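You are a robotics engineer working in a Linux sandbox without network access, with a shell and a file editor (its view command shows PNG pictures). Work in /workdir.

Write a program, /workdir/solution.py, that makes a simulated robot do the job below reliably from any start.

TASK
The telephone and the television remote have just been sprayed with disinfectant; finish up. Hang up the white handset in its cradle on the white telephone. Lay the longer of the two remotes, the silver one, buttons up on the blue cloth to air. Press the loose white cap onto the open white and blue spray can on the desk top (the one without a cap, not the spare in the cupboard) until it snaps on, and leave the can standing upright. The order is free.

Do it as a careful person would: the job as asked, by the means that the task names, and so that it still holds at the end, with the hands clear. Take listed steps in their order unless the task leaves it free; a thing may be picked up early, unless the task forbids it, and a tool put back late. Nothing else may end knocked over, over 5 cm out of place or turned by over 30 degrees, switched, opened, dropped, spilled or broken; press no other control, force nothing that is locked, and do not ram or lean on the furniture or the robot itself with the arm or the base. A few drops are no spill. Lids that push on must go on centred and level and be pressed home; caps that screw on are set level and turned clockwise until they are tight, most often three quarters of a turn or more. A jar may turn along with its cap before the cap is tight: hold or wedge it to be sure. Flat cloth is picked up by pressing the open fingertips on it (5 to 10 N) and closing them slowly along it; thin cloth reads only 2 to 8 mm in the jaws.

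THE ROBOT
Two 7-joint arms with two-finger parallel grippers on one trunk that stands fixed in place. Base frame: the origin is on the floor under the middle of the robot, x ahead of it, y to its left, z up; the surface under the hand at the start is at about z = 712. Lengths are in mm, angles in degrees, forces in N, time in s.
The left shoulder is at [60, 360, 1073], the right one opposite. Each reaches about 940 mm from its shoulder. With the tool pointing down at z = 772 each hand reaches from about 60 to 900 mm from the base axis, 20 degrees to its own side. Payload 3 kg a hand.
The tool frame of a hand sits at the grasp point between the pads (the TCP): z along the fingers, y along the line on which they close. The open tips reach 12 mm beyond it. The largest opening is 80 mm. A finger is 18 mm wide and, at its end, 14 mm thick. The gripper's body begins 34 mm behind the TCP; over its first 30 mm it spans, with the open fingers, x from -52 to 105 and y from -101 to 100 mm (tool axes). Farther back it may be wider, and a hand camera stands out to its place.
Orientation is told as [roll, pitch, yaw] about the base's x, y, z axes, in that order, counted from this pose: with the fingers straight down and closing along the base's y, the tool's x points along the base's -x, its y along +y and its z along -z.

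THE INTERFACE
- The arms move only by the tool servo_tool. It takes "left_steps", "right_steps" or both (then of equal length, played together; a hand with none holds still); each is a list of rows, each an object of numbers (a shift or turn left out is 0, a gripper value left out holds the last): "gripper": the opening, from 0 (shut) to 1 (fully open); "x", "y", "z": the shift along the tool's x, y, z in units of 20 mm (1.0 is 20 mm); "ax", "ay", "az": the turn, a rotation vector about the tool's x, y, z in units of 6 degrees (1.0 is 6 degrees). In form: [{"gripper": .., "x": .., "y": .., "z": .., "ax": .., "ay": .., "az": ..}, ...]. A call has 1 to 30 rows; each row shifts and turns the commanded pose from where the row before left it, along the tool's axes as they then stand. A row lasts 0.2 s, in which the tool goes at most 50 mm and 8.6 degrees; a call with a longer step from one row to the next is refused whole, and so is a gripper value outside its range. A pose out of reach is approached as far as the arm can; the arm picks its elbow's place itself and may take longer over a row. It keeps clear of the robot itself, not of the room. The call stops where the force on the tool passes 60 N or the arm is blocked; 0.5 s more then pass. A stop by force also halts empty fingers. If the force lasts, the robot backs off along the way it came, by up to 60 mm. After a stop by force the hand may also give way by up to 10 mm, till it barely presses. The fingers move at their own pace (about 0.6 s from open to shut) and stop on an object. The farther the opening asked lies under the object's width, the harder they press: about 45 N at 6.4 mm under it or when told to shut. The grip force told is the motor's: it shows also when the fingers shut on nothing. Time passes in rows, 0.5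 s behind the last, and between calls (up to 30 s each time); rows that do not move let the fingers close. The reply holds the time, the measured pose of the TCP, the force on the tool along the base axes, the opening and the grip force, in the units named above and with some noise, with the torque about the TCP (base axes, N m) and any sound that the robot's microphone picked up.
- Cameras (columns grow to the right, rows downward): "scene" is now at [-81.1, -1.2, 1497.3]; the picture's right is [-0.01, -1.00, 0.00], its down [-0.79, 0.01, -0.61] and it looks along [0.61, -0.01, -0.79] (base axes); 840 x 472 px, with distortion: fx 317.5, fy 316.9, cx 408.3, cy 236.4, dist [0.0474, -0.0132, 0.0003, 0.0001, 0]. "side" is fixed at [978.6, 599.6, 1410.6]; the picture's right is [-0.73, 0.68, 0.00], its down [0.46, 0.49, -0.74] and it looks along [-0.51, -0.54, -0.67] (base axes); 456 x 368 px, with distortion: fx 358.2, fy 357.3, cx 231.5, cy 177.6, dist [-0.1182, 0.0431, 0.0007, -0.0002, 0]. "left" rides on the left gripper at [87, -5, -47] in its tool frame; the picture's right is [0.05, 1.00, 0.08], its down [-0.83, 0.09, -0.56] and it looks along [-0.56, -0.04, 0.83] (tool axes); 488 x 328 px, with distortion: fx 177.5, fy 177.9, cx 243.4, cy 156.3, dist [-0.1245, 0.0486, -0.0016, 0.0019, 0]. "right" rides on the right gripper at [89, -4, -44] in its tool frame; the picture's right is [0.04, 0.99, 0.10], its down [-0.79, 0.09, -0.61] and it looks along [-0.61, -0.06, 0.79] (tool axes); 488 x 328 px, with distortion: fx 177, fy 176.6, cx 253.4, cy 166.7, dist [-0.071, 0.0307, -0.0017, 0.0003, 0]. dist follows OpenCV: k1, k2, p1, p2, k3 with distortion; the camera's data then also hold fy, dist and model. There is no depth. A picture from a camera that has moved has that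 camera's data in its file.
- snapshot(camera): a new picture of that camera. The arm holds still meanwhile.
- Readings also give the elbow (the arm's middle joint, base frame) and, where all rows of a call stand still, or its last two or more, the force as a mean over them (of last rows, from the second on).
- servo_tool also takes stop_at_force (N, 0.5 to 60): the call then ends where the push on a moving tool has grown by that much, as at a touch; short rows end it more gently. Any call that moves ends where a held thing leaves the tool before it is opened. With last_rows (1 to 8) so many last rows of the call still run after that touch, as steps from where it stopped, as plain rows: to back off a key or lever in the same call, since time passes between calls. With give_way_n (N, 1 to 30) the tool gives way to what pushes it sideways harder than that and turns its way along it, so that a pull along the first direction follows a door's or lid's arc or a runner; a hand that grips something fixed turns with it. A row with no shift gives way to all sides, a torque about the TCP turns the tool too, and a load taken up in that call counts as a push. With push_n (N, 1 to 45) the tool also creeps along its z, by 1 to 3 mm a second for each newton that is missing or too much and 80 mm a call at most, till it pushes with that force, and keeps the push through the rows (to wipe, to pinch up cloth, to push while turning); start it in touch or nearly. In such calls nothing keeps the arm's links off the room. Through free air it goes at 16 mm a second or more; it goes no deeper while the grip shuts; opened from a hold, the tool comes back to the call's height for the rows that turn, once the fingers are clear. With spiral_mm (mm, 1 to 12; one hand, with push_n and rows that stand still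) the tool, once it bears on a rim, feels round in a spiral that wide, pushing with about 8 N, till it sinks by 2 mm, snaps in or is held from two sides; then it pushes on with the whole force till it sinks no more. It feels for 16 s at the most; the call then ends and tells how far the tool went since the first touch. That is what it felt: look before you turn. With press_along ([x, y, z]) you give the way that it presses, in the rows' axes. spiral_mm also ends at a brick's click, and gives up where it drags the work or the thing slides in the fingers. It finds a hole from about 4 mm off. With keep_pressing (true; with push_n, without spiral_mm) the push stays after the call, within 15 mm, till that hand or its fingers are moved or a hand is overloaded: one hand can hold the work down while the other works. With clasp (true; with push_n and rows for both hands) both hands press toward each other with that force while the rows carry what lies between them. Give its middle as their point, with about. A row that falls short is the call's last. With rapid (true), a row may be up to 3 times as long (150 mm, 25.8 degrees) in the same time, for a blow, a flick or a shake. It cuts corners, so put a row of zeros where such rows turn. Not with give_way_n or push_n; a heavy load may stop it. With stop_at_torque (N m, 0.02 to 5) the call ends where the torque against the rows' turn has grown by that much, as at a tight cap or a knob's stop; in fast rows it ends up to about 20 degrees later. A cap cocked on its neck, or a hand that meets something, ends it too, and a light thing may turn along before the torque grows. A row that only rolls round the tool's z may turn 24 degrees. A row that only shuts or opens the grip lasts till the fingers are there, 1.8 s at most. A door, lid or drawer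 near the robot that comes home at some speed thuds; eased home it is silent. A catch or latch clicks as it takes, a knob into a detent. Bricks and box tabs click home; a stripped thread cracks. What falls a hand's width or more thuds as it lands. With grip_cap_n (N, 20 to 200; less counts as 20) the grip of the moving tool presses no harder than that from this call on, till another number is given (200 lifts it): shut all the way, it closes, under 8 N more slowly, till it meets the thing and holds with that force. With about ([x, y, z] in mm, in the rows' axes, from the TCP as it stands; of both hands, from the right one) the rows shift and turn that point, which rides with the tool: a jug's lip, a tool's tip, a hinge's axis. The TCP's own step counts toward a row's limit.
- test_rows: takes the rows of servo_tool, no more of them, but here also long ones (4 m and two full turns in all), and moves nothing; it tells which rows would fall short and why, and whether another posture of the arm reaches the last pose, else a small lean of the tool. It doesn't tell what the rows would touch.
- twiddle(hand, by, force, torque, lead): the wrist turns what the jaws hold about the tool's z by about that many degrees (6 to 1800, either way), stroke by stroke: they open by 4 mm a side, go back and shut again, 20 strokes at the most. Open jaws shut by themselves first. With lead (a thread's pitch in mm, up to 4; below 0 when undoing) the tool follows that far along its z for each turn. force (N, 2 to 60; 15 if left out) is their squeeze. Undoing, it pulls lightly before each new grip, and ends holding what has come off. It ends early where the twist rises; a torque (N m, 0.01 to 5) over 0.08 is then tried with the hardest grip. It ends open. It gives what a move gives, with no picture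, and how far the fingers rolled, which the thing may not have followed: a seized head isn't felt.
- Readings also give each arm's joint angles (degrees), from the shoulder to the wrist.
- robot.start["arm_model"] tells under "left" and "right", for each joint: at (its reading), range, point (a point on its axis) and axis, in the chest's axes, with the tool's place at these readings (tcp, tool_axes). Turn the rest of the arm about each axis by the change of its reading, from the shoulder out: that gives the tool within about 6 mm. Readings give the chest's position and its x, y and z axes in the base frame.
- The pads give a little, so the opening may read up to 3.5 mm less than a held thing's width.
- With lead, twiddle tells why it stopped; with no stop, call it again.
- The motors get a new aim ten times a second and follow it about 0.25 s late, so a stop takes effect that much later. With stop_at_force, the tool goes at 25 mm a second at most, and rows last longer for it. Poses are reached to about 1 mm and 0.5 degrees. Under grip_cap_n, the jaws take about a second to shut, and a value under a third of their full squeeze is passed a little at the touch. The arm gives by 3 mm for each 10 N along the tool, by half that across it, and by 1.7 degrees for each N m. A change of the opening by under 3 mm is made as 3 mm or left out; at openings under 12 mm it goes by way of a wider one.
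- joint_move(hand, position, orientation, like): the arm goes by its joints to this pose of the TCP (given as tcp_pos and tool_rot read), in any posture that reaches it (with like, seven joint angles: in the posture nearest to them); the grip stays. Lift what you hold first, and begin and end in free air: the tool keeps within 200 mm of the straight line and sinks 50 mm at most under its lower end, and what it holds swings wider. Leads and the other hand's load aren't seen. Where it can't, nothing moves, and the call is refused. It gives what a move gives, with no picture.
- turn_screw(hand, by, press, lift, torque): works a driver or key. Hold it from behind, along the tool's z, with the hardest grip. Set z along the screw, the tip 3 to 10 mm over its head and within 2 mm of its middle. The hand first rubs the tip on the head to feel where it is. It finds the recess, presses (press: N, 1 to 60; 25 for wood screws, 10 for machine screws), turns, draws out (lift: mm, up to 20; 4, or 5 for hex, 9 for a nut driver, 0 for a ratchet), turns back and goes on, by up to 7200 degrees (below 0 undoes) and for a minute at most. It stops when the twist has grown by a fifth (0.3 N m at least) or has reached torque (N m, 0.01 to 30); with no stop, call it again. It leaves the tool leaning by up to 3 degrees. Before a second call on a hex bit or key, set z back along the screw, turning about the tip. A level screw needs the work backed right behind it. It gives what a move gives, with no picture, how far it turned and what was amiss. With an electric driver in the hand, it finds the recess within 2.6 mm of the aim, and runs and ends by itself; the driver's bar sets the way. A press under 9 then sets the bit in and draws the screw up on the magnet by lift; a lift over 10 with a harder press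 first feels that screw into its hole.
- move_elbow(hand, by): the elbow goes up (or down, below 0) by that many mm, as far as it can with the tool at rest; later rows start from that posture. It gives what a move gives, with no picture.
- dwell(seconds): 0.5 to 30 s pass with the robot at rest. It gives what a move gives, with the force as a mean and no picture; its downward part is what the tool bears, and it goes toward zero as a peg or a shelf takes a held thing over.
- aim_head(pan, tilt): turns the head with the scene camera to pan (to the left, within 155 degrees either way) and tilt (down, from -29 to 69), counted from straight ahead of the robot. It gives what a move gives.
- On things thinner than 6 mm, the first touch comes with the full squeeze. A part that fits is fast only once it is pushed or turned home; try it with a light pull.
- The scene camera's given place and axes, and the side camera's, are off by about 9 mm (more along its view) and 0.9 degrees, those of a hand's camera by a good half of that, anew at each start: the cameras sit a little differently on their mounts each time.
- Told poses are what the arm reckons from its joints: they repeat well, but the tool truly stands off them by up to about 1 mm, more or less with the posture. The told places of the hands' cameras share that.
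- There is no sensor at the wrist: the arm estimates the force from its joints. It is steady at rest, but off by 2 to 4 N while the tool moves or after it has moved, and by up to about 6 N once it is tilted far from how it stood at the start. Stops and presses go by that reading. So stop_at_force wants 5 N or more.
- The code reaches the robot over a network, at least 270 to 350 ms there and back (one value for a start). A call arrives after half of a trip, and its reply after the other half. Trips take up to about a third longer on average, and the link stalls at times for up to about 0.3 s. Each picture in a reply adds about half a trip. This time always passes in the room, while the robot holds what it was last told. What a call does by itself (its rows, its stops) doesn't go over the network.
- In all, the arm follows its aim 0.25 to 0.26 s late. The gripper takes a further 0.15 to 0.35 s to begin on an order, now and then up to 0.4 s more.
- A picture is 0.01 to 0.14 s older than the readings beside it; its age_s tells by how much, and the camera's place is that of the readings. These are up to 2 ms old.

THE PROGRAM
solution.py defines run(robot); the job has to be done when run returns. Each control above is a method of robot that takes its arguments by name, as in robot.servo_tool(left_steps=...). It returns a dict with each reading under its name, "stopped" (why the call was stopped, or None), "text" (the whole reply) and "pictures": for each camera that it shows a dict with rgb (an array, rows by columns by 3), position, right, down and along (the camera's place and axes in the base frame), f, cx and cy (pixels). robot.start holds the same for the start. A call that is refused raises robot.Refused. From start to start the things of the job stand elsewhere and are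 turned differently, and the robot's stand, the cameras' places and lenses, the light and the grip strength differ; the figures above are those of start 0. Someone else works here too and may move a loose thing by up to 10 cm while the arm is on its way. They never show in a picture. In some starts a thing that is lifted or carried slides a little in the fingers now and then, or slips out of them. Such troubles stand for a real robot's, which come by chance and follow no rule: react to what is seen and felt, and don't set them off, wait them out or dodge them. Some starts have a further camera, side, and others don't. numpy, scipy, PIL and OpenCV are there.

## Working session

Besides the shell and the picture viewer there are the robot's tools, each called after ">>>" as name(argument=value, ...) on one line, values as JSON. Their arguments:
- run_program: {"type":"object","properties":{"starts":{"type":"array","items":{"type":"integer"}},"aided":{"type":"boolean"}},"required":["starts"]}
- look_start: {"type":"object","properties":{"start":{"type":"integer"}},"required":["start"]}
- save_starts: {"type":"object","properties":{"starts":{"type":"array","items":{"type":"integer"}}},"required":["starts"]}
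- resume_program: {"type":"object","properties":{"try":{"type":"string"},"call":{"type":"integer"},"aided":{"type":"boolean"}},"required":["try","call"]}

Start 0 reads:
t: 0.0
left_tcp_pos: [441.2, 264.5, 1076.6]
left_tool_rot: [0.0, 0.0, 0.0]
left_force: [0.0, 0.0, 0.0]
left_ft_torque: [0.0, 0.0, 0.0]
left_gripper_width: 79.9
left_finger_force: 0.1
left_joint angles: [5.9, -27.7, 7.6, 145.5, 4.0, 62.0, 10.8]
left_elbow: [-15.9, 357.0, 1391.0]
right_tcp_pos: [521.7, -145.7, 1007.0]
right_tool_rot: [0.0, 0.0, 0.1]
right_force: [0.0, 0.0, 0.0]
right_ft_torque: [0.0, 0.0, 0.0]
right_gripper_width: 79.9
right_finger_force: 0.1
right_joint angles: [20.7, -2.1, 4.2, 131.2, 0.2, 51.0, 24.7]
right_elbow: [123.9, -329.1, 1392.1]
chest position: [0.0, 0.0, 1073.0]
chest axes: [[1.0, 0.0005, 0.0], [-0.0005, 1.0, 0.0], [0.0, 0.0, 1.0]]
head pan, tilt: [-0.8, 52.1]
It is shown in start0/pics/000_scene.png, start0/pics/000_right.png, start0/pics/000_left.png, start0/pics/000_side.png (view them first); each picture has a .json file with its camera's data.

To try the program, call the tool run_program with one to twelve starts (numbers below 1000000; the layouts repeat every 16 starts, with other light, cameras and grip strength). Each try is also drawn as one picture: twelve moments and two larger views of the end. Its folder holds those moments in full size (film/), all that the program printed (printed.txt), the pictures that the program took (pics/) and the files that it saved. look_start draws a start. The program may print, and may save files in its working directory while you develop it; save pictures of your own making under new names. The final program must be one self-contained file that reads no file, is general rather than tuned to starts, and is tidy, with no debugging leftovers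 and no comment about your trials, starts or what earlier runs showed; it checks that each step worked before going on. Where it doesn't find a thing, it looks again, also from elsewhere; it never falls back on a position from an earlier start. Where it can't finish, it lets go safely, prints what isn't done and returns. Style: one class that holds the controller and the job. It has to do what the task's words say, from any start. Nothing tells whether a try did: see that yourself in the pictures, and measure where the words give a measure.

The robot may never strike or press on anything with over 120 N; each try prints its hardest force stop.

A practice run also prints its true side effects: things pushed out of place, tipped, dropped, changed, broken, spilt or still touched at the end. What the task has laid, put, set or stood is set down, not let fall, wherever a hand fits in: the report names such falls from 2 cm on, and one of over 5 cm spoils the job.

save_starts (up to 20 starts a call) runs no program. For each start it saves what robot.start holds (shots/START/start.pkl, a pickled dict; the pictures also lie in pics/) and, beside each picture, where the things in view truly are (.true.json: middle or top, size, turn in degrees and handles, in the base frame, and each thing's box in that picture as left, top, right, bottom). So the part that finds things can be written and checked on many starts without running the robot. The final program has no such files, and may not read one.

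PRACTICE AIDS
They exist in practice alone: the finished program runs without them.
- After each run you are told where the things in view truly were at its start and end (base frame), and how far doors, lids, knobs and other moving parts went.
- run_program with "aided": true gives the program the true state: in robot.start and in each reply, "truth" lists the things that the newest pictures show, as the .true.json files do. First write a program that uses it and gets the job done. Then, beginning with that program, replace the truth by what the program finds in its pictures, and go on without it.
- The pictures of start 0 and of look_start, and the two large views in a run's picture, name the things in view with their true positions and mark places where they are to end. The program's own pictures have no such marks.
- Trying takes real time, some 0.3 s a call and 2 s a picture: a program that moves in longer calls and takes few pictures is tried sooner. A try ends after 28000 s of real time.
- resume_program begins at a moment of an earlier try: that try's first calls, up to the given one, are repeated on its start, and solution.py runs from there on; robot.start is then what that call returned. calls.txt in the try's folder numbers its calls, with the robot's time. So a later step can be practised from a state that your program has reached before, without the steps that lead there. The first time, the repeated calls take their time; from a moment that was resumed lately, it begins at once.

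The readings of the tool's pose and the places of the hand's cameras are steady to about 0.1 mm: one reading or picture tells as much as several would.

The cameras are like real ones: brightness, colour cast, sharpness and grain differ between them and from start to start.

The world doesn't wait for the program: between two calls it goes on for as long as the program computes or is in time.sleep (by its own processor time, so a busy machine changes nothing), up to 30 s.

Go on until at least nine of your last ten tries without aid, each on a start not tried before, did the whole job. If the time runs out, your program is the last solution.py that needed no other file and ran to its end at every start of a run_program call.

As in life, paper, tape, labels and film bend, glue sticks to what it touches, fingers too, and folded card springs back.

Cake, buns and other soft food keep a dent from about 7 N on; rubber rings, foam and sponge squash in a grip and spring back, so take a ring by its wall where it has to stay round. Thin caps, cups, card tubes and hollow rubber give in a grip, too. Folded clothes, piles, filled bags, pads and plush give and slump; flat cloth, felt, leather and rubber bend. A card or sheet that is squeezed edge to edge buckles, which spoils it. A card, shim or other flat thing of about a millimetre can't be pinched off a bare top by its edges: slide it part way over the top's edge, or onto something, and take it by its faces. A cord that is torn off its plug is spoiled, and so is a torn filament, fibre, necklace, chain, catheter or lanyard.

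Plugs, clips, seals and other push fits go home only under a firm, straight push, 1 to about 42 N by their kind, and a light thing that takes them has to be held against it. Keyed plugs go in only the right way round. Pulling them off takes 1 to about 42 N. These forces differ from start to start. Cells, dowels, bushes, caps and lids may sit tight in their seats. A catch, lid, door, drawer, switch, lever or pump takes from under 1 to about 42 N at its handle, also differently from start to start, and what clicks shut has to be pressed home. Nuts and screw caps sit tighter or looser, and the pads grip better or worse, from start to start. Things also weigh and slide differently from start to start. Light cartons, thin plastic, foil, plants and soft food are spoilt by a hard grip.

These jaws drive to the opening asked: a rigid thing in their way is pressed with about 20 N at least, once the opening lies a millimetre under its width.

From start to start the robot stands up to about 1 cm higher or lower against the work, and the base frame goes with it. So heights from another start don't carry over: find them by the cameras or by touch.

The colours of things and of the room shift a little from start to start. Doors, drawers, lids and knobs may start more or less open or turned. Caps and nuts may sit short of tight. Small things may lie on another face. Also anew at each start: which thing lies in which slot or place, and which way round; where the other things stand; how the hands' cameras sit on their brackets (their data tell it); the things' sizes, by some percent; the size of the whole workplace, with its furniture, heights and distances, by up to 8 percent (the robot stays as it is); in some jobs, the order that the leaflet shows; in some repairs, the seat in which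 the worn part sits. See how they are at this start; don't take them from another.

```bash
cd /workdir && ls -laR . | head -50 && cat start0/pics/*.json; nproc; python3 -c "import cv2, scipy, numpy; print(cv2.__version__, scipy.__version__, numpy.__version__)"; pip list 2>/dev/null
```

```text
.:
total 16
drwxr-xr-x  4 agent agent 4096 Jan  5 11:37 .
drwxr-xr-x 22 root  root  4096 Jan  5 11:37 ..
drwxr-xr-x  2 agent agent 4096 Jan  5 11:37 pics
drwxr-xr-x  3 agent agent 4096 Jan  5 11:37 start0

./pics:
total 8
drwxr-xr-x 2 agent agent 4096 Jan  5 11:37 .
drwxr-xr-x 4 agent agent 4096 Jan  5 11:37 ..

./start0:
total 12
drwxr-xr-x 3 agent agent 4096 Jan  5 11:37 .
drwxr-xr-x 4 agent agent 4096 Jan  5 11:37 ..
drwxr-xr-x 2 agent agent 4096 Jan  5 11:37 pics

./start0/pics:
total 1172
drwxr-xr-x 2 agent agent   4096 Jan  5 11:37 .
drwxr-xr-x 3 agent agent   4096 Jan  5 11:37 ..
-rw-r--r-- 1 agent agent    275 Jan  1  1970 000_left.json
-rw-r--r-- 1 agent agent 230961 Jan  1  1970 000_left.png
-rw-r--r-- 1 agent agent    276 Jan  1  1970 000_right.json
-rw-r--r-- 1 agent agent 225154 Jan  1  1970 000_right.png
-rw-r--r-- 1 agent agent    273 Jan  1  1970 000_scene.json
-rw-r--r-- 1 agent agent 479775 Jan  1  1970 000_scene.png
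-rw-r--r-- 1 agent agent    275 Jan  1  1970 000_side.json
-rw-r--r-- 1 agent agent 229641 Jan  1  1970 000_side.png
{"position": [355.2, 259.1, 1124.4], "right": [-0.05, 0.9955, -0.0806], "down": [0.8258, 0.0866, 0.5574], "along": [0.5619, -0.0387, -0.8264], "f": 177.5, "cx": 243.4, "cy": 156.3, "fy": 177.9, "dist": [-0.1245, 0.0486, -0.0016, 0.0019, 0], "model": "radial", "age_s": 0.049}{"position": [432.9, -150.4, 1053.0], "right": [-0.039, 0.9938, -0.1044], "down": [0.7885, 0.0949, 0.6077], "along": [0.6139, -0.0587, -0.7872], "f": 177.0, "cx": 253.4, "cy": 166.7, "fy": 176.6, "dist": [-0.071, 0.0307, -0.0017, 0.0003, 0], "model": "radial", "age_s": 0.038}{"position": [-81.1, -1.2, 1497.3], "right": [-0.0139, -0.9999, 0.0], "down": [-0.7889, 0.011, -0.6145], "along": [0.6144, -0.0085, -0.7889], "f": 317.5, "cx": 408.3, "cy": 236.4, "fy": 316.9, "dist": [0.0474, -0.0132, 0.0003, 0.0001, 0], "model": "radial", "age_s": 0.024}{"position": [978.6, 599.6, 1410.6], "right": [-0.7309, 0.6824, 0.0], "down": [0.4573, 0.4898, -0.7422], "along": [-0.5065, -0.5425, -0.6701], "f": 358.2, "cx": 231.5, "cy": 177.6, "fy": 357.3, "dist": [-0.1182, 0.0431, 0.0007, -0.0002, 0], "model": "radial", "age_s": 0.023}2
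4.12.0 1.16.1 2.3.5
```

View /workdir/start0/pics/000_scene.png

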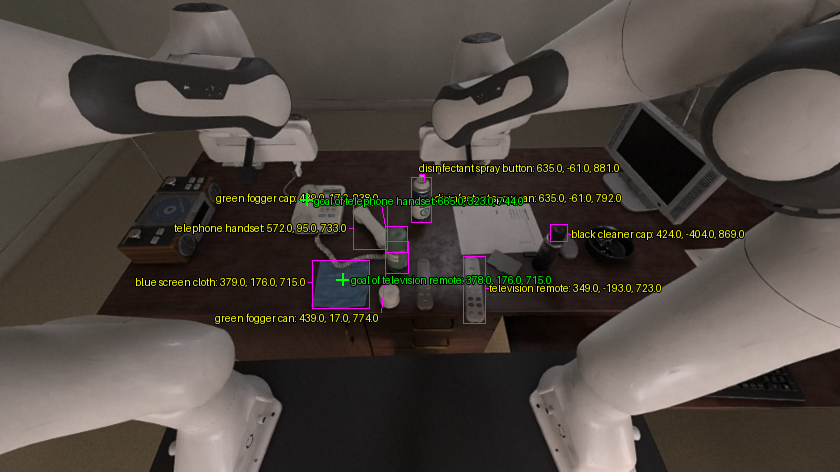

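View /workdir/start0/pics/000_right.png

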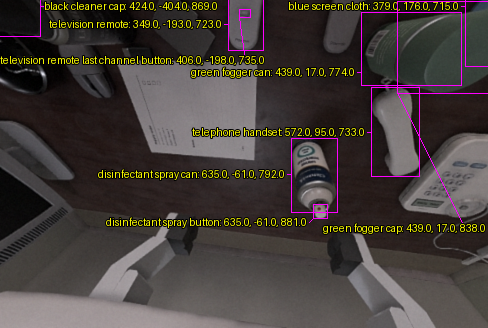

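View /workdir/start0/pics/000_left.png

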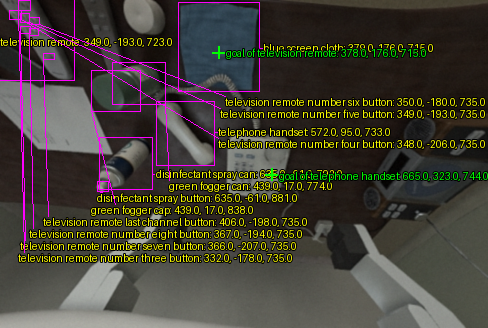

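View /workdir/start0/pics/000_side.png

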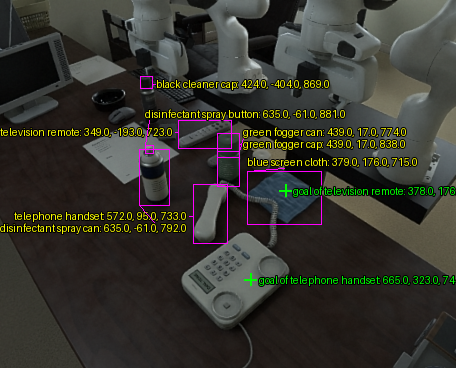

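>>> save_starts(starts=[0,1,2,3,4,5,6,7,8,9,10,11,12,13,14,15])

```text
shots/0: start.pkl, pics/000_scene.true.json, pics/000_right.true.json, pics/000_left.true.json, pics/000_side.true.json
shots/1: start.pkl, pics/000_scene.true.json, pics/000_right.true.json, pics/000_left.true.json, pics/000_side.true.json
shots/2: start.pkl, pics/000_scene.true.json, pics/000_right.true.json, pics/000_left.true.json, pics/000_side.true.json
shots/3: start.pkl, pics/000_scene.true.json, pics/000_right.true.json, pics/000_left.true.json, pics/000_side.true.json
shots/4: start.pkl, pics/000_scene.true.json, pics/000_right.true.json, pics/000_left.true.json, pics/000_side.true.json
shots/5: start.pkl, pics/000_scene.true.json, pics/000_right.true.json, pics/000_left.true.json, pics/000_side.true.json
shots/6: start.pkl, pics/000_scene.true.json, pics/000_right.true.json, pics/000_left.true.json, pics/000_side.true.json
shots/7: start.pkl, pics/000_scene.true.json, pics/000_right.true.json, pics/000_left.true.json, pics/000_side.true.json
shots/8: start.pkl, pics/000_scene.true.json, pics/000_right.true.json, pics/000_left.true.json, pics/000_side.true.json
shots/9: start.pkl, pics/000_scene.true.json, pics/000_right.true.json, pics/000_left.true.json, pics/000_side.true.json
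shots/10: start.pkl, pics/000_scene.true.json, pics/000_right.true.json, pics/000_left.true.json, pics/000_side.true.json
shots/11: start.pkl, pics/000_scene.true.json, pics/000_right.true.json, pics/000_left.true.json, pics/000_side.true.json
shots/12: start.pkl, pics/000_scene.true.json, pics/000_right.true.json, pics/000_left.true.json, pics/000_side.true.json
shots/13: start.pkl, pics/000_scene.true.json, pics/000_right.true.json, pics/000_left.true.json, pics/000_side.true.json
shots/14: start.pkl, pics/000_scene.true.json, pics/000_right.true.json, pics/000_left.true.json, pics/000_side.true.json
shots/15: start.pkl, pics/000_scene.true.json, pics/000_right.true.json, pics/000_left.true.json, pics/000_side.true.json
```

```bash
cd /workdir && ls -R shots/0 && cat shots/0/pics/000_scene.true.json; echo; python3 -c "
import pickle
d=pickle.load(open('shots/0/start.pkl','rb'))
for k,v in d.items():
    if k=='pictures':
        for c,p in v.items():
            print(c,{a:(b if a!='rgb' else b.shape) for a,b in p.items()})
    else: print(k,':',v)
"
```

```text
shots/0:
pics
start.pkl

shots/0/pics:
000_left.json
000_left.png
000_left.true.json
000_right.json
000_right.png
000_right.true.json
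000_scene.json
000_scene.png
000_scene.true.json
000_side.json
000_side.png
000_side.true.json
{"time_s": 0.0, "things": [{"name": "telephone handset", "centre": [572.0, 95.0, 733.0], "size": [50.0, 194.0, 42.0], "yaw": -55.0, "tilt": 0, "foot_top_z": [712.0, 754.0], "box": [353, 205, 387, 249]}, {"name": "telephone cradle", "top": [665.0, 323.0, 744.0], "size": [57.0, 195.0], "yaw": -91.0}, {"name": "television remote", "centre": [349.0, -193.0, 723.0], "size": [204.0, 49.0, 22.0], "yaw": 175.0, "tilt": 0, "foot_top_z": [712.0, 734.0], "box": [463, 256, 485, 323]}, {"name": "blue screen cloth", "centre": [379.0, 176.0, 715.0], "corners": [[307.0, 107.0, 715.0], [451.0, 105.0, 715.0], [455.0, 250.0, 716.0], [309.0, 252.0, 715.0]], "top_z": 719.0, "own_corners": [[455.0, 250.0, 716.0], [309.0, 252.0, 715.0], [307.0, 107.0, 715.0], [451.0, 105.0, 715.0]], "lies_open": 1.0, "box": [312, 260, 369, 308]}, {"name": "disinfectant spray can", "centre": [635.0, -61.0, 792.0], "size": [62.0, 62.0, 159.0], "yaw": -64.0, "tilt": 0, "foot_top_z": [712.0, 871.0], "box": [411, 177, 431, 222]}, {"name": "disinfectant spray button", "centre": [635.0, -61.0, 881.0], "handles": [[635.0, -61.0, 888.0]], "moves": "slides", "axis": [0.0, 0.0, -1.0], "now": -0.0, "shut_open": [0.0, 2.0], "box": [419, 174, 424, 181]}, {"name": "green fogger cap", "centre": [439.0, 17.0, 838.0], "size": [58.0, 57.0, 44.0], "yaw": -122.0, "tilt": 0, "foot_top_z": [816.0, 859.0], "box": [385, 226, 407, 252]}, {"name": "television remote last channel button", "centre": [406.0, -198.0, 735.0], "handles": [[406.0, -198.0, 736.0]], "moves": "slides", "axis": [0.0, 0.0, -1.0], "now": -0.0, "shut_open": [0.0, 1.0]}, {"name": "green fogger can", "centre": [439.0, 17.0, 774.0], "size": [62.0, 62.0, 124.0], "yaw": -122.0,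 "tilt": 0, "foot_top_z": [712.0, 836.0], "box": [385, 241, 408, 273]}, {"name": "black cleaner cap", "centre": [424.0, -404.0, 869.0], "size": [36.0, 35.0, 23.0], "yaw": 174.0, "tilt": 0, "foot_top_z": [858.0, 880.0], "box": [550, 224, 567, 241]}, {"name": "television remote number eight button", "centre": [367.0, -194.0, 735.0], "handles": [[367.0, -194.0, 736.0]], "moves": "slides", "axis": [0.0, 0.0, -1.0], "now": -0.0, "shut_open": [0.0, 1.0]}, {"name": "television remote number seven button", "centre": [366.0, -207.0, 735.0], "handles": [[366.0, -207.0, 736.0]], "moves": "slides", "axis": [0.0, 0.0, -1.0], "now": -0.0, "shut_open": [0.0, 1.0]}, {"name": "television remote number six button", "centre": [350.0, -180.0, 735.0], "handles": [[350.0, -180.0, 736.0]], "moves": "slides", "axis": [0.0, 0.0, -1.0], "now": -0.0, "shut_open": [0.0, 1.0]}, {"name": "television remote number five button", "centre": [349.0, -193.0, 735.0], "handles": [[349.0, -193.0, 736.0]], "moves": "slides", "axis": [0.0, 0.0, -1.0], "now": -0.0, "shut_open": [0.0, 1.0]}, {"name": "television remote number four button", "centre": [348.0, -206.0, 735.0], "handles": [[348.0, -206.0, 736.0]], "moves": "slides", "axis": [0.0, 0.0, -1.0], "now": -0.0, "shut_open": [0.0, 1.0]}, {"name": "television remote number three button", "centre": [332.0, -178.0, 735.0], "handles": [[332.0, -178.0, 736.0]], "moves": "slides", "axis": [0.0, 0.0, -1.0], "now": -0.0, "shut_open": [0.0, 1.0]}]}
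stopped : None
text : t: 0.0
left_tcp_pos: [441.2, 264.5, 1076.6]
left_tool_rot: [0.0, 0.0, 0.0]
left_force: [0.0, 0.0, 0.0]
left_ft_torque: [0.0, 0.0, 0.0]
left_gripper_width: 79.9
left_finger_force: 0.1
left_joint angles: [5.9, -27.7, 7.6, 145.5, 4.0, 62.0, 10.8]
left_elbow: [-15.9, 357.0, 1391.0]
right_tcp_pos: [521.7, -145.7, 1007.0]
right_tool_rot: [0.0, 0.0, 0.1]
right_force: [0.0, 0.0, 0.0]
right_ft_torque: [0.0, 0.0, 0.0]
right_gripper_width: 79.9
right_finger_force: 0.1
right_joint angles: [20.7, -2.1, 4.2, 131.2, 0.2, 51.0, 24.7]
right_elbow: [123.9, -329.1, 1392.1]
chest position: [0.0, 0.0, 1073.0]
chest axes: [[1.0, 0.0005, 0.0], [-0.0005, 1.0, 0.0], [0.0, 0.0, 1.0]]
head pan, tilt: [-0.8, 52.1]
t : 0.0
left_tcp_pos : [441.2, 264.5, 1076.6]
left_tool_rot : [0.0, 0.0, 0.0]
left_force : [0.0, 0.0, 0.0]
left_ft_torque : [0.0, 0.0, 0.0]
left_gripper_width : 79.9
left_finger_force : 0.1
left_joint angles : [5.9, -27.7, 7.6, 145.5, 4.0, 62.0, 10.8]
left_elbow : [-15.9, 357.0, 1391.0]
right_tcp_pos : [521.7, -145.7, 1007.0]
right_tool_rot : [0.0, 0.0, 0.1]
right_force : [0.0, 0.0, 0.0]
right_ft_torque : [0.0, 0.0, 0.0]
right_gripper_width : 79.9
right_finger_force : 0.1
right_joint angles : [20.7, -2.1, 4.2, 131.2, 0.2, 51.0, 24.7]
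right_elbow : [123.9, -329.1, 1392.1]
chest position : [0.0, 0.0, 1073.0]
chest axes : [[1.0, 0.0005, 0.0], [-0.0005, 1.0, 0.0], [0.0, 0.0, 1.0]]
head pan, tilt : [-0.8, 52.1]
scene {'position': array([-8.1100e+01, -1.2000e+00,  1.4973e+03]), 'right': array([-0.0139, -0.9999,  0.    ]), 'down': array([-0.7889,  0.011 , -0.6145]), 'along': array([ 0.6144, -0.0085, -0.7889]), 'f': 317.5, 'cx': 408.3, 'cy': 236.4, 'fy': 316.9, 'dist': array([ 0.0474, -0.0132,  0.0003,  0.0001,  0.    ]), 'model': 'radial', 'age_s': 0.024, 'rgb': (472, 840, 3)}
right {'position': array([ 432.9, -150.4, 1053. ]), 'right': array([-0.039 ,  0.9938, -0.1044]), 'down': array([0.7885, 0.0949, 0.6077]), 'along': array([ 0.6139, -0.0587, -0.7872]), 'f': 177.0, 'cx': 253.4, 'cy': 166.7, 'fy': 176.6, 'dist': array([-0.071 ,  0.0307, -0.0017,  0.0003,  0.    ]), 'model': 'radial', 'age_s': 0.038, 'rgb': (328, 488, 3)}
left {'position': array([ 355.2,  259.1, 1124.4]), 'right': array([-0.05  ,  0.9955, -0.0806]), 'down': array([0.8258, 0.0866, 0.5574]), 'along': array([ 0.5619, -0.0387, -0.8264]), 'f': 177.5, 'cx': 243.4, 'cy': 156.3, 'fy': 177.9, 'dist': array([-0.1245,  0.0486, -0.0016,  0.0019,  0.    ]), 'model': 'radial', 'age_s': 0.049, 'rgb': (328, 488, 3)}
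side {'position': array([ 978.6,  599.6, 1410.6]), 'right': array([-0.7309,  0.6824,  0.    ]), 'down': array([ 0.4573,  0.4898, -0.7422]), 'along': array([-0.5065, -0.5425, -0.6701]), 'f': 358.2, 'cx': 231.5, 'cy': 177.6, 'fy': 357.3, 'dist': array([-0.1182,  0.0431,  0.0007, -0.0002,  0.    ]), 'model': 'radial', 'age_s': 0.023, 'rgb': (368, 456, 3)}
arm_model : {'left': {'at': [5.89, -27.72, 7.63, 145.5, 3.97, 62.04, 10.8], 'range': [[-164.0, 164.0], [-99.0, 99.0], [-164.0, 164.0], [6.0, 174.0], [-164.0, 164.0], [-33.0, 179.0], [-209.0, 119.0]], 'point': [[60.0, 360.0, 0.0], [60.0, 360.0, 0.0], [-86.2, 375.1, 279.7], [-15.3, 356.8, 317.8], [354.7, 280.5, 210.6], [354.7, 280.5, 210.6], [441.2, 264.1, 103.6]], 'axis': [[0.0, 0.0, -1.0], [0.1026, 0.9947, 0.0], [0.4627, -0.0477, -0.8852], [0.2186, 0.9739, 0.0618], [-0.8679, 0.1651, 0.4685], [0.1872, 0.9823, 0.0006], [-0.0005, -0.0005, 1.0]], 'slides': [False, False, False, False, False, False, False], 'tcp': [441.3, 264.1, 3.6], 'tool_axes': [[-1.0, -0.0002, -0.0005], [-0.0002, 1.0, 0.0005], [0.0005, 0.0005, -1.0]]}, 'right': {'at': [20.66, -2.13, 4.21, 131.17, 0.2, 50.97, 24.66], 'range': [[-164.0, 164.0], [-99.0, 99.0], [-164.0, 164.0], [6.0, 174.0], [-164.0, 164.0], [-33.0, 179.0], [-209.0, 119.0]], 'point': [[60.0, -360.0, 0.0], [60.0, -360.0, 0.0], [49.0, -364.1, 315.8], [123.8, -329.5, 318.8], [441.7, -182.6, 141.0], [441.7, -182.6, 141.0], [521.6, -145.8, 34.0]], 'axis': [[0.0, 0.0, 1.0], [-0.3528, 0.9357, 0.0], [-0.0348, -0.0131, 0.9993], [-0.4206, 0.9073, -0.0027], [0.7054, 0.3251, -0.6299], [-0.4185, 0.9082, 0.0], [-0.0002, -0.0001, -1.0]], 'slides': [False, False, False, False, False, False, False], 'tcp': [521.6, -145.8, -66.0], 'tool_axes': [[-1.0, -0.0014, 0.0002], [-0.0014, 1.0, -0.0001], [-0.0002, -0.0001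, -1.0]]}}
```

```bash
cd /workdir && mkdir -p dev && cat > dev/truth.py <<'E'
import json,glob,pickle,sys
import numpy as np
def truth(s):
    T={}
    for f in sorted(glob.glob(f'/workdir/shots/{s}/pics/*.true.json')):
        for t in json.load(open(f))['things']:
            T.setdefault(t['name'],t)
    return T
if __name__=='__main__':
    names=set()
    for s in range(16):
        T=truth(s); names|=set(T)
        d=pickle.load(open(f'/workdir/shots/{s}/start.pkl','rb'))
        print('==',s,d['left_tcp_pos'],d['right_tcp_pos'],d['head pan, tilt'],d['chest position'],list(d['pictures']))
        for n,t in T.items():
            if 'remote' in n and 'button' in n: continue
            if 'key' in n: continue
            print('   ',n,{k:v for k,v in t.items() if k in('centre','top','size','yaw','tilt','foot_top_z')})
    print(names)
E
python3 dev/truth.py
```

```text
== 0 [441.2, 264.5, 1076.6] [521.7, -145.7, 1007.0] [-0.8, 52.1] [0.0, 0.0, 1073.0] ['scene', 'right', 'left', 'side']
    telephone handset {'centre': [572.0, 95.0, 733.0], 'size': [50.0, 194.0, 42.0], 'yaw': -55.0, 'tilt': 0, 'foot_top_z': [712.0, 754.0]}
    telephone cradle {'top': [665.0, 323.0, 744.0], 'size': [57.0, 195.0], 'yaw': -91.0}
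    television remote {'centre': [349.0, -193.0, 723.0], 'size': [204.0, 49.0, 22.0], 'yaw': 175.0, 'tilt': 0, 'foot_top_z': [712.0, 734.0]}
    blue screen cloth {'centre': [379.0, 176.0, 715.0]}
    disinfectant spray can {'centre': [635.0, -61.0, 792.0], 'size': [62.0, 62.0, 159.0], 'yaw': -64.0, 'tilt': 0, 'foot_top_z': [712.0, 871.0]}
    disinfectant spray button {'centre': [635.0, -61.0, 881.0]}
    green fogger cap {'centre': [439.0, 17.0, 838.0], 'size': [58.0, 57.0, 44.0], 'yaw': -122.0, 'tilt': 0, 'foot_top_z': [816.0, 859.0]}
    green fogger can {'centre': [439.0, 17.0, 774.0], 'size': [62.0, 62.0, 124.0], 'yaw': -122.0, 'tilt': 0, 'foot_top_z': [712.0, 836.0]}
    black cleaner cap {'centre': [424.0, -404.0, 869.0], 'size': [36.0, 35.0, 23.0], 'yaw': 174.0, 'tilt': 0, 'foot_top_z': [858.0, 880.0]}
== 1 [545.5, 333.6, 990.8] [650.6, -209.6, 1037.8] [9.9, 58.4] [0.1, 0.0, 1073.1] ['scene', 'right', 'left', 'side']
    telephone handset {'centre': [639.0, 123.0, 708.0], 'size': [49.0, 190.0, 41.0], 'yaw': 134.0, 'tilt': 0, 'foot_top_z': [688.0, 729.0]}
    telephone cradle {'top': [647.0, 380.0, 719.0], 'size': [56.0, 191.0], 'yaw': -86.0}
    television remote {'centre': [390.0, -123.0, 698.0], 'size': [200.0, 48.0, 21.0], 'yaw': -11.0, 'tilt': 0, 'foot_top_z': [688.0, 709.0]}
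    blue screen cloth {'centre': [380.0, 214.0, 691.0]}
    disinfectant spray can {'centre': [586.0, -31.0, 766.0], 'size': [60.0, 60.0, 156.0], 'yaw': -129.0, 'tilt': 0, 'foot_top_z': [688.0, 844.0]}
    disinfectant spray button {'centre': [586.0, -31.0, 853.0]}
    coiled handset cord {'centre': [623.0, 273.0, 721.0]}
== 2 [432.3, 554.5, 1099.2] [524.5, -411.6, 1174.0] [-31.6, 56.4] [0.0, 0.3, 1073.2] ['scene', 'right', 'left', 'side']
    telephone handset {'centre': [930.0, 152.0, 801.0], 'size': [55.0, 212.0, 46.0], 'yaw': -15.0, 'tilt': 1, 'foot_top_z': [775.0, 826.0]}
    telephone cradle {'top': [692.0, 112.0, 811.0], 'size': [62.0, 214.0], 'yaw': -89.0}
    television remote {'centre': [369.0, -447.0, 788.0], 'size': [223.0, 53.0, 24.0], 'yaw': -159.0, 'tilt': 0, 'foot_top_z': [776.0, 800.0]}
    blue screen cloth {'centre': [385.0, -58.0, 779.0]}
    disinfectant spray can {'centre': [722.0, -347.0, 863.0], 'size': [67.0, 67.0, 174.0], 'yaw': -108.0, 'tilt': 0, 'foot_top_z': [776.0, 950.0]}
    stereo tuning knob {'centre': [504.0, 572.0, 880.0]}
    stereo power button {'centre': [488.0, 512.0, 869.0]}
    stereo source button {'centre': [521.0, 513.0, 869.0]}
    disinfectant spray button {'centre': [722.0, -347.0, 960.0]}
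    stereo disc lid {'centre': [625.0, 527.0, 870.0]}
    music disc {'centre': [624.0, 536.0, 860.0], 'size': [125.0, 125.0, 1.0], 'yaw': -149.0, 'tilt': 0, 'foot_top_z': [859.0, 860.0]}
    green fogger cap {'centre': [448.0, -231.0, 913.0], 'size': [64.0, 62.0, 48.0], 'yaw': -139.0, 'tilt': 0, 'foot_top_z': [889.0, 937.0]}
    stereo {'centre': [626.0, 543.0, 940.0], 'size': [332.0, 180.0, 329.0], 'yaw': 1.0, 'tilt': 0, 'foot_top_z': [776.0, 1105.0]}
    black cleaner cap {'centre': [453.0, -691.0, 948.0], 'size': [39.0, 38.0, 25.0], 'yaw': 176.0, 'tilt': 0, 'foot_top_z': [935.0, 960.0]}
    stereo play button {'centre': [728.0, 516.0, 869.0]}
    stereo back button {'centre': [729.0, 487.0, 869.0]}
== 3 [556.7, 241.8, 1111.4] [557.7, -189.3, 1026.2] [-16.5, 63.5] [-0.0, 0.1, 1073.1] ['scene', 'right', 'left', 'side']
    telephone handset {'centre': [767.0, -162.0, 734.0], 'size': [51.0, 197.0, 42.0], 'yaw': -104.0, 'tilt': 0, 'foot_top_z': [713.0, 755.0]}
    telephone cradle {'top': [668.0, 325.0, 745.0], 'size': [58.0, 198.0], 'yaw': -89.0}
    television remote {'centre': [371.0, -177.0, 724.0], 'size': [207.0, 50.0, 22.0], 'yaw': -162.0, 'tilt': 0, 'foot_top_z': [713.0, 735.0]}
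    blue screen cloth {'centre': [384.0, 165.0, 716.0]}
    disinfectant spray can {'centre': [582.0, -136.0, 794.0], 'size': [63.0, 63.0, 162.0], 'yaw': -20.0, 'tilt': 0, 'foot_top_z': [713.0, 874.0]}
    disinfectant spray button {'centre': [582.0, -136.0, 884.0]}
    black cleaner cap {'centre': [450.0, -421.0, 872.0], 'size': [36.0, 35.0, 23.0], 'yaw': 176.0, 'tilt': 0, 'foot_top_z': [860.0, 883.0]}
    green fogger cap {'centre': [453.0, 22.0, 840.0], 'size': [59.0, 58.0, 44.0], 'yaw': -128.0, 'tilt': 0, 'foot_top_z': [818.0, 862.0]}
    order sheet {'centre': [601.0, -319.0, 713.0]}
    card case lid {'centre': [452.0, -313.0, 722.0]}
== 4 [484.8, 25.3, 1137.9] [545.4, -388.1, 1203.0] [-4.4, 40.8] [0.1, -0.0, 1072.9] ['scene', 'right', 'left', 'side']
    telephone handset {'centre': [877.0, -158.0, 815.0], 'size': [55.0, 214.0, 46.0], 'yaw': -151.0, 'tilt': 0, 'foot_top_z': [792.0, 838.0]}
    telephone cradle {'top': [798.0, 206.0, 828.0], 'size': [63.0, 215.0], 'yaw': -85.0}
    television remote {'centre': [479.0, -511.0, 804.0], 'size': [225.0, 54.0, 24.0], 'yaw': 87.0, 'tilt': 0, 'foot_top_z': [792.0, 816.0]}
    blue screen cloth {'centre': [500.0, 15.0, 796.0]}
    disinfectant spray can {'centre': [667.0, -313.0, 880.0], 'size': [68.0, 68.0, 175.0], 'yaw': -82.0, 'tilt': 0, 'foot_top_z': [792.0, 968.0]}
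    disinfectant spray button {'centre': [667.0, -313.0, 978.0]}
    green fogger cap {'centre': [579.0, -147.0, 931.0], 'size': [64.0, 63.0, 48.0], 'yaw': -170.0, 'tilt': 0, 'foot_top_z': [907.0, 955.0]}
    black cleaner cap {'centre': [612.0, -616.0, 965.0], 'size': [39.0, 38.0, 25.0], 'yaw': 180.0, 'tilt': 0, 'foot_top_z': [952.0, 978.0]}
    green fogger can {'centre': [579.0, -147.0, 861.0], 'size': [68.0, 68.0, 137.0], 'yaw': -170.0, 'tilt': 0, 'foot_top_z': [792.0, 929.0]}
    white spray cap {'centre': [453.0, -143.0, 816.0], 'size': [61.0, 60.0, 48.0], 'yaw': -161.0, 'tilt': 0, 'foot_top_z': [792.0, 840.0]}
== 5 [470.8, 211.3, 1048.1] [608.7, -148.0, 1012.7] [9.2, 59.1] [0.1, -0.0, 1073.0] ['scene', 'right', 'left', 'side']
    telephone handset {'centre': [493.0, 81.0, 720.0], 'size': [49.0, 192.0, 41.0], 'yaw': 10.0, 'tilt': 0, 'foot_top_z': [699.0, 741.0]}
    telephone cradle {'top': [618.0, 307.0, 731.0], 'size': [56.0, 193.0], 'yaw': -85.0}
    television remote {'centre': [348.0, -213.0, 710.0], 'size': [201.0, 48.0, 22.0], 'yaw': -178.0, 'tilt': 0, 'foot_top_z': [699.0, 721.0]}
    blue screen cloth {'centre': [351.0, 135.0, 703.0]}
    disinfectant spray can {'centre': [660.0, -11.0, 778.0], 'size': [61.0, 61.0, 157.0], 'yaw': -111.0, 'tilt': 0, 'foot_top_z': [699.0, 857.0]}
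    disinfectant spray button {'centre': [660.0, -11.0, 866.0]}
    green fogger cap {'centre': [413.0, -10.0, 823.0], 'size': [58.0, 56.0, 43.0], 'yaw': 179.0, 'tilt': 0, 'foot_top_z': [802.0, 845.0]}
    green fogger can {'centre': [413.0, -10.0, 761.0], 'size': [61.0, 61.0, 123.0], 'yaw': 179.0, 'tilt': 0, 'foot_top_z': [699.0, 822.0]}
== 6 [651.4, 219.7, 1162.1] [586.0, -185.7, 1193.4] [-15.3, 36.5] [0.1, -0.0, 1073.1] ['scene', 'right', 'left', 'side']
    telephone handset {'centre': [815.0, 66.0, 804.0], 'size': [55.0, 214.0, 46.0], 'yaw': -119.0, 'tilt': 0, 'foot_top_z': [781.0, 827.0]}
    telephone cradle {'top': [906.0, 279.0, 817.0], 'size': [63.0, 215.0], 'yaw': -92.0}
    television remote {'centre': [562.0, -265.0, 793.0], 'size': [225.0, 54.0, 24.0], 'yaw': -170.0, 'tilt': 0, 'foot_top_z': [781.0, 805.0]}
    blue screen cloth {'centre': [588.0, 122.0, 785.0]}
    disinfectant spray can {'centre': [898.0, -63.0, 869.0], 'size': [68.0, 68.0, 175.0], 'yaw': 120.0, 'tilt': 0, 'foot_top_z': [781.0, 957.0]}
    green fogger cap {'centre': [653.0, -51.0, 919.0], 'size': [64.0, 63.0, 48.0], 'yaw': -178.0, 'tilt': 0, 'foot_top_z': [895.0, 943.0]}
    coiled handset cord {'centre': [691.0, 213.0, 794.0]}
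    green fogger can {'centre': [653.0, -51.0, 849.0], 'size': [69.0, 69.0, 137.0], 'yaw': -178.0, 'tilt': 0, 'foot_top_z': [781.0, 918.0]}
== 7 [526.5, 157.5, 1125.1] [602.0, -326.4, 1181.4] [-22.5, 45.9] [-0.2, 0.0, 1073.0] ['scene', 'right', 'left', 'side']
    telephone handset {'centre': [743.0, -84.0, 805.0], 'size': [55.0, 213.0, 46.0], 'yaw': -35.0, 'tilt': 0, 'foot_top_z': [782.0, 828.0]}
    telephone cradle {'top': [768.0, 200.0, 817.0], 'size': [63.0, 215.0], 'yaw': -88.0}
    television remote {'centre': [442.0, -341.0, 794.0], 'size': [224.0, 54.0, 24.0], 'yaw': -156.0, 'tilt': 0, 'foot_top_z': [782.0, 806.0]}
    blue screen cloth {'centre': [462.0, 22.0, 786.0]}
    disinfectant spray can {'centre': [796.0, -264.0, 869.0], 'size': [68.0, 68.0, 175.0], 'yaw': -69.0, 'tilt': 0, 'foot_top_z': [782.0, 957.0]}
    disinfectant spray button {'centre': [796.0, -264.0, 967.0]}
    green fogger cap {'centre': [548.0, -131.0, 920.0], 'size': [64.0, 63.0, 48.0], 'yaw': 171.0, 'tilt': 0, 'foot_top_z': [896.0, 944.0]}
    black cleaner cap {'centre': [544.0, -613.0, 954.0], 'size': [39.0, 38.0, 25.0], 'yaw': 177.0, 'tilt': 0, 'foot_top_z': [942.0, 967.0]}
    coiled handset cord {'centre': [618.0, -23.0, 791.0]}
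== 8 [617.7, 264.3, 1174.8] [512.5, -308.9, 1120.6] [6.6, 36.7] [0.1, 0.0, 1073.1] ['scene', 'right', 'left', 'side']
    telephone handset {'centre': [840.0, -147.0, 826.0], 'size': [57.0, 220.0, 47.0], 'yaw': 166.0, 'tilt': 0, 'foot_top_z': [802.0, 849.0]}
    telephone cradle {'top': [898.0, 290.0, 838.0], 'size': [65.0, 222.0], 'yaw': -91.0}
    television remote {'centre': [548.0, -255.0, 814.0], 'size': [231.0, 55.0, 25.0], 'yaw': -159.0, 'tilt': 0, 'foot_top_z': [802.0, 827.0]}
    blue screen cloth {'centre': [573.0, 124.0, 806.0]}
    disinfectant spray can {'centre': [725.0, -180.0, 892.0], 'size': [70.0, 70.0, 181.0], 'yaw': -172.0, 'tilt': 0, 'foot_top_z': [802.0, 982.0]}
    disinfectant spray button {'centre': [725.0, -180.0, 993.0]}
    black cleaner cap {'centre': [623.0, -535.0, 980.0], 'size': [40.0, 39.0, 26.0], 'yaw': 174.0, 'tilt': 0, 'foot_top_z': [967.0, 993.0]}
== 9 [624.2, 140.6, 1145.5] [498.2, -317.4, 1120.0] [2.8, 37.3] [-0.0, -0.0, 1072.9] ['scene', 'right', 'left', 'side']
    telephone handset {'centre': [810.0, -53.0, 792.0], 'size': [54.0, 210.0, 45.0], 'yaw': 134.0, 'tilt': 0, 'foot_top_z': [770.0, 815.0]}
    telephone cradle {'top': [868.0, 236.0, 805.0], 'size': [62.0, 212.0], 'yaw': -93.0}
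    television remote {'centre': [511.0, -287.0, 781.0], 'size': [221.0, 53.0, 24.0], 'yaw': -1.0, 'tilt': 0, 'foot_top_z': [770.0, 793.0]}
    blue screen cloth {'centre': [553.0, 87.0, 773.0]}
    disinfectant spray can {'centre': [920.0, -298.0, 856.0], 'size': [67.0, 67.0, 173.0], 'yaw': 90.0, 'tilt': 0, 'foot_top_z': [770.0, 942.0]}
    black cleaner cap {'centre': [582.0, -544.0, 940.0], 'size': [39.0, 38.0, 25.0], 'yaw': 172.0, 'tilt': 0, 'foot_top_z': [927.0, 952.0]}
    green fogger cap {'centre': [604.0, -83.0, 906.0], 'size': [63.0, 62.0, 47.0], 'yaw': 166.0, 'tilt': 0, 'foot_top_z': [882.0, 929.0]}
== 10 [446.0, 308.0, 1022.5] [604.4, -103.4, 1032.5] [20.9, 49.8] [0.1, -0.0, 1073.0] ['scene', 'right', 'left', 'side']
    telephone handset {'centre': [659.0, 146.0, 748.0], 'size': [51.0, 199.0, 43.0], 'yaw': -61.0, 'tilt': 0, 'foot_top_z': [726.0, 769.0]}
    telephone cradle {'top': [667.0, 356.0, 759.0], 'size': [58.0, 200.0], 'yaw': -88.0}
    television remote {'centre': [368.0, -198.0, 738.0], 'size': [209.0, 50.0, 22.0], 'yaw': 177.0, 'tilt': 0, 'foot_top_z': [726.0, 749.0]}
    blue screen cloth {'centre': [381.0, 192.0, 730.0]}
    disinfectant spray can {'centre': [623.0, -30.0, 808.0], 'size': [63.0, 63.0, 163.0], 'yaw': -158.0, 'tilt': 0, 'foot_top_z': [726.0, 890.0]}
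    disinfectant spray button {'centre': [623.0, -30.0, 899.0]}
    green fogger cap {'centre': [438.0, 43.0, 855.0], 'size': [60.0, 58.0, 45.0], 'yaw': -117.0, 'tilt': 0, 'foot_top_z': [833.0, 877.0]}
    coiled handset cord {'centre': [514.0, 216.0, 738.0]}
    green fogger can {'centre': [438.0, 43.0, 790.0], 'size': [64.0, 64.0, 127.0], 'yaw': -117.0, 'tilt': 0, 'foot_top_z': [726.0, 854.0]}
== 11 [600.8, 126.8, 1048.8] [474.6, -223.3, 1113.5] [-1.3, 46.4] [0.2, -0.1, 1073.0] ['scene', 'right', 'left', 'side']
    telephone handset {'centre': [756.0, -56.0, 740.0], 'size': [51.0, 198.0, 43.0], 'yaw': 106.0, 'tilt': 0, 'foot_top_z': [719.0, 761.0]}
    telephone cradle {'top': [759.0, 191.0, 751.0], 'size': [58.0, 199.0], 'yaw': -96.0}
    television remote {'centre': [353.0, -327.0, 730.0], 'size': [208.0, 50.0, 22.0], 'yaw': 74.0, 'tilt': 0, 'foot_top_z': [719.0, 741.0]}
    blue screen cloth {'centre': [457.0, 66.0, 722.0]}
    disinfectant spray can {'centre': [787.0, -194.0, 800.0], 'size': [63.0, 63.0, 162.0], 'yaw': -42.0, 'tilt': 0, 'foot_top_z': [719.0, 881.0]}
    green fogger cap {'centre': [514.0, -89.0, 846.0], 'size': [59.0, 58.0, 44.0], 'yaw': -145.0, 'tilt': 0, 'foot_top_z': [824.0, 869.0]}
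    coiled handset cord {'centre': [751.0, 92.0, 751.0]}
    telephone {'centre': [752.0, 147.0, 739.0], 'size': [160.0, 212.0, 41.0], 'yaw': -96.0, 'tilt': 0, 'foot_top_z': [719.0, 760.0]}
== 12 [605.6, 324.7, 1132.4] [505.5, -205.8, 1134.8] [-8.0, 36.4] [-0.1, -0.1, 1073.0] ['scene', 'right', 'left', 'side']
    telephone handset {'centre': [843.0, 89.0, 799.0], 'size': [55.0, 213.0, 46.0], 'yaw': 128.0, 'tilt': 0, 'foot_top_z': [776.0, 822.0]}
    telephone cradle {'top': [944.0, 336.0, 812.0], 'size': [63.0, 215.0], 'yaw': -95.0}
    television remote {'centre': [555.0, -198.0, 788.0], 'size': [224.0, 54.0, 24.0], 'yaw': 180.0, 'tilt': 0, 'foot_top_z': [776.0, 800.0]}
    blue screen cloth {'centre': [619.0, 196.0, 780.0]}
    disinfectant spray can {'centre': [892.0, -122.0, 864.0], 'size': [68.0, 68.0, 175.0], 'yaw': 79.0, 'tilt': 0, 'foot_top_z': [776.0, 952.0]}
    black cleaner cap {'centre': [626.0, -445.0, 949.0], 'size': [39.0, 38.0, 25.0], 'yaw': 170.0, 'tilt': 0, 'foot_top_z': [936.0, 962.0]}
== 13 [634.9, 105.7, 1176.0] [449.5, -342.2, 1186.7] [-11.5, 38.7] [-0.0, 0.2, 1073.0] ['scene', 'right', 'left', 'side']
    telephone handset {'centre': [813.0, -15.0, 819.0], 'size': [55.0, 214.0, 46.0], 'yaw': -80.0, 'tilt': 0, 'foot_top_z': [796.0, 842.0]}
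    telephone cradle {'top': [789.0, 170.0, 831.0], 'size': [63.0, 216.0], 'yaw': -87.0}
    television remote {'centre': [485.0, -400.0, 808.0], 'size': [225.0, 54.0, 24.0], 'yaw': -168.0, 'tilt': 0, 'foot_top_z': [796.0, 820.0]}
    blue screen cloth {'centre': [484.0, -13.0, 799.0]}
    disinfectant spray can {'centre': [823.0, -185.0, 884.0], 'size': [68.0, 68.0, 176.0], 'yaw': -123.0, 'tilt': 0, 'foot_top_z': [796.0, 972.0]}
    green fogger cap {'centre': [555.0, -166.0, 935.0], 'size': [65.0, 63.0, 48.0], 'yaw': -108.0, 'tilt': 0, 'foot_top_z': [910.0, 959.0]}
    coiled handset cord {'centre': [614.0, 63.0, 809.0]}
== 14 [513.8, 219.6, 1134.1] [549.0, -203.8, 1154.5] [-13.2, 46.9] [0.1, 0.1, 1072.9] ['scene', 'right', 'left', 'side']
    telephone handset {'centre': [774.0, 58.0, 819.0], 'size': [55.0, 215.0, 46.0], 'yaw': 0.0, 'tilt': 0, 'foot_top_z': [796.0, 843.0]}
    telephone cradle {'top': [906.0, 370.0, 832.0], 'size': [63.0, 216.0], 'yaw': -89.0}
    television remote {'centre': [579.0, -312.0, 808.0], 'size': [226.0, 54.0, 24.0], 'yaw': 83.0, 'tilt': 0, 'foot_top_z': [796.0, 820.0]}
    blue screen cloth {'centre': [597.0, 194.0, 800.0]}
    disinfectant spray can {'centre': [900.0, 7.0, 884.0], 'size': [68.0, 68.0, 176.0], 'yaw': -96.0, 'tilt': 0, 'foot_top_z': [796.0, 973.0]}
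    green fogger cap {'centre': [664.0, 31.0, 935.0], 'size': [65.0, 63.0, 48.0], 'yaw': -112.0, 'tilt': 0, 'foot_top_z': [911.0, 959.0]}
    black cleaner cap {'centre': [674.0, -446.0, 970.0], 'size': [39.0, 38.0, 25.0], 'yaw': 176.0, 'tilt': 0, 'foot_top_z': [957.0, 983.0]}
    white spray cap {'centre': [555.0, 50.0, 820.0], 'size': [61.0, 60.0, 48.0], 'yaw': 174.0, 'tilt': 0, 'foot_top_z': [796.0, 845.0]}
== 15 [615.6, 280.1, 1048.0] [603.4, -293.1, 1000.7] [-2.1, 53.5] [0.1, 0.1, 1073.2] ['scene', 'right', 'left', 'side']
    telephone handset {'centre': [590.0, -100.0, 710.0], 'size': [49.0, 190.0, 41.0], 'yaw': 0.0, 'tilt': 0, 'foot_top_z': [689.0, 731.0]}
    telephone cradle {'top': [687.0, 234.0, 721.0], 'size': [56.0, 192.0], 'yaw': -92.0}
    television remote {'centre': [360.0, -238.0, 700.0], 'size': [200.0, 48.0, 21.0], 'yaw': -173.0, 'tilt': 0, 'foot_top_z': [689.0, 711.0]}
    blue screen cloth {'centre': [403.0, 96.0, 693.0]}
    disinfectant spray can {'centre': [691.0, -72.0, 768.0], 'size': [60.0, 60.0, 156.0], 'yaw': 81.0, 'tilt': 0, 'foot_top_z': [689.0, 846.0]}
    disinfectant spray button {'centre': [691.0, -72.0, 855.0]}
    black cleaner cap {'centre': [434.0, -474.0, 843.0], 'size': [35.0, 34.0, 22.0], 'yaw': 173.0, 'tilt': 0, 'foot_top_z': [832.0, 855.0]}
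    order sheet {'centre': [585.0, -384.0, 690.0]}
    green fogger cap {'centre': [457.0, -60.0, 813.0], 'size': [57.0, 56.0, 43.0], 'yaw': 179.0, 'tilt': 0, 'foot_top_z': [791.0, 834.0]}
    black screen cleaner can {'centre': [434.0, -474.0, 761.0], 'size': [48.0, 48.0, 142.0], 'yaw': 173.0, 'tilt': 0, 'foot_top_z': [689.0, 832.0]}
    card case lid {'centre': [442.0, -370.0, 699.0]}
{'telephone hash key', 'green fogger cap', 'stereo disc lid', 'black screen cleaner can', 'television remote number seven button', 'television remote channel up button', 'telephone number zero key', 'disinfectant spray button', 'telephone', 'stereo tuning knob', 'stereo remote back button', 'television remote number nine button', 'television remote number five button', 'television remote number one button', 'telephone redial key', 'card case lid', 'telephone star key', 'television remote last channel button', 'telephone number nine key', 'disinfectant spray can', 'television remote volume down button', 'order sheet', 'telephone number six key', 'stereo source button', 'stereo power button', 'green fogger can', 'stereo', 'television remote number zero button', 'television remote number six button', 'telephone number eight key', 'television remote', 'television remote number four button', 'telephone cradle', 'black cleaner cap', 'stereo play button', 'stereo back button', 'television remote channel down button', 'music disc', 'television remote power button', 'telephone flash key', 'telephone number seven key', 'telephone number four key', 'television remote mute button', 'blue screen cloth', 'television remote number two button', 'television remote number three button', 'telephone handset', 'telephone number two key', 'white spray cap', 'coiled handset cord', 'television remote volume up button',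 'television remote number eight button'}
```

```bash
cd /workdir && python3 -c "
import cv2,numpy as np
for k in range(4):
    ims=[cv2.resize(cv2.imread(f'shots/{s}/pics/000_scene.png')[120:370,170:670],None,fx=2,fy=2,interpolation=cv2.INTER_CUBIC) for s in range(4*k,4*k+4)]
    cv2.imwrite(f'dev/m{k}.png',np.vstack([np.hstack(ims[:2]),np.hstack(ims[2:])]))
"
```

```text
(no output)
```

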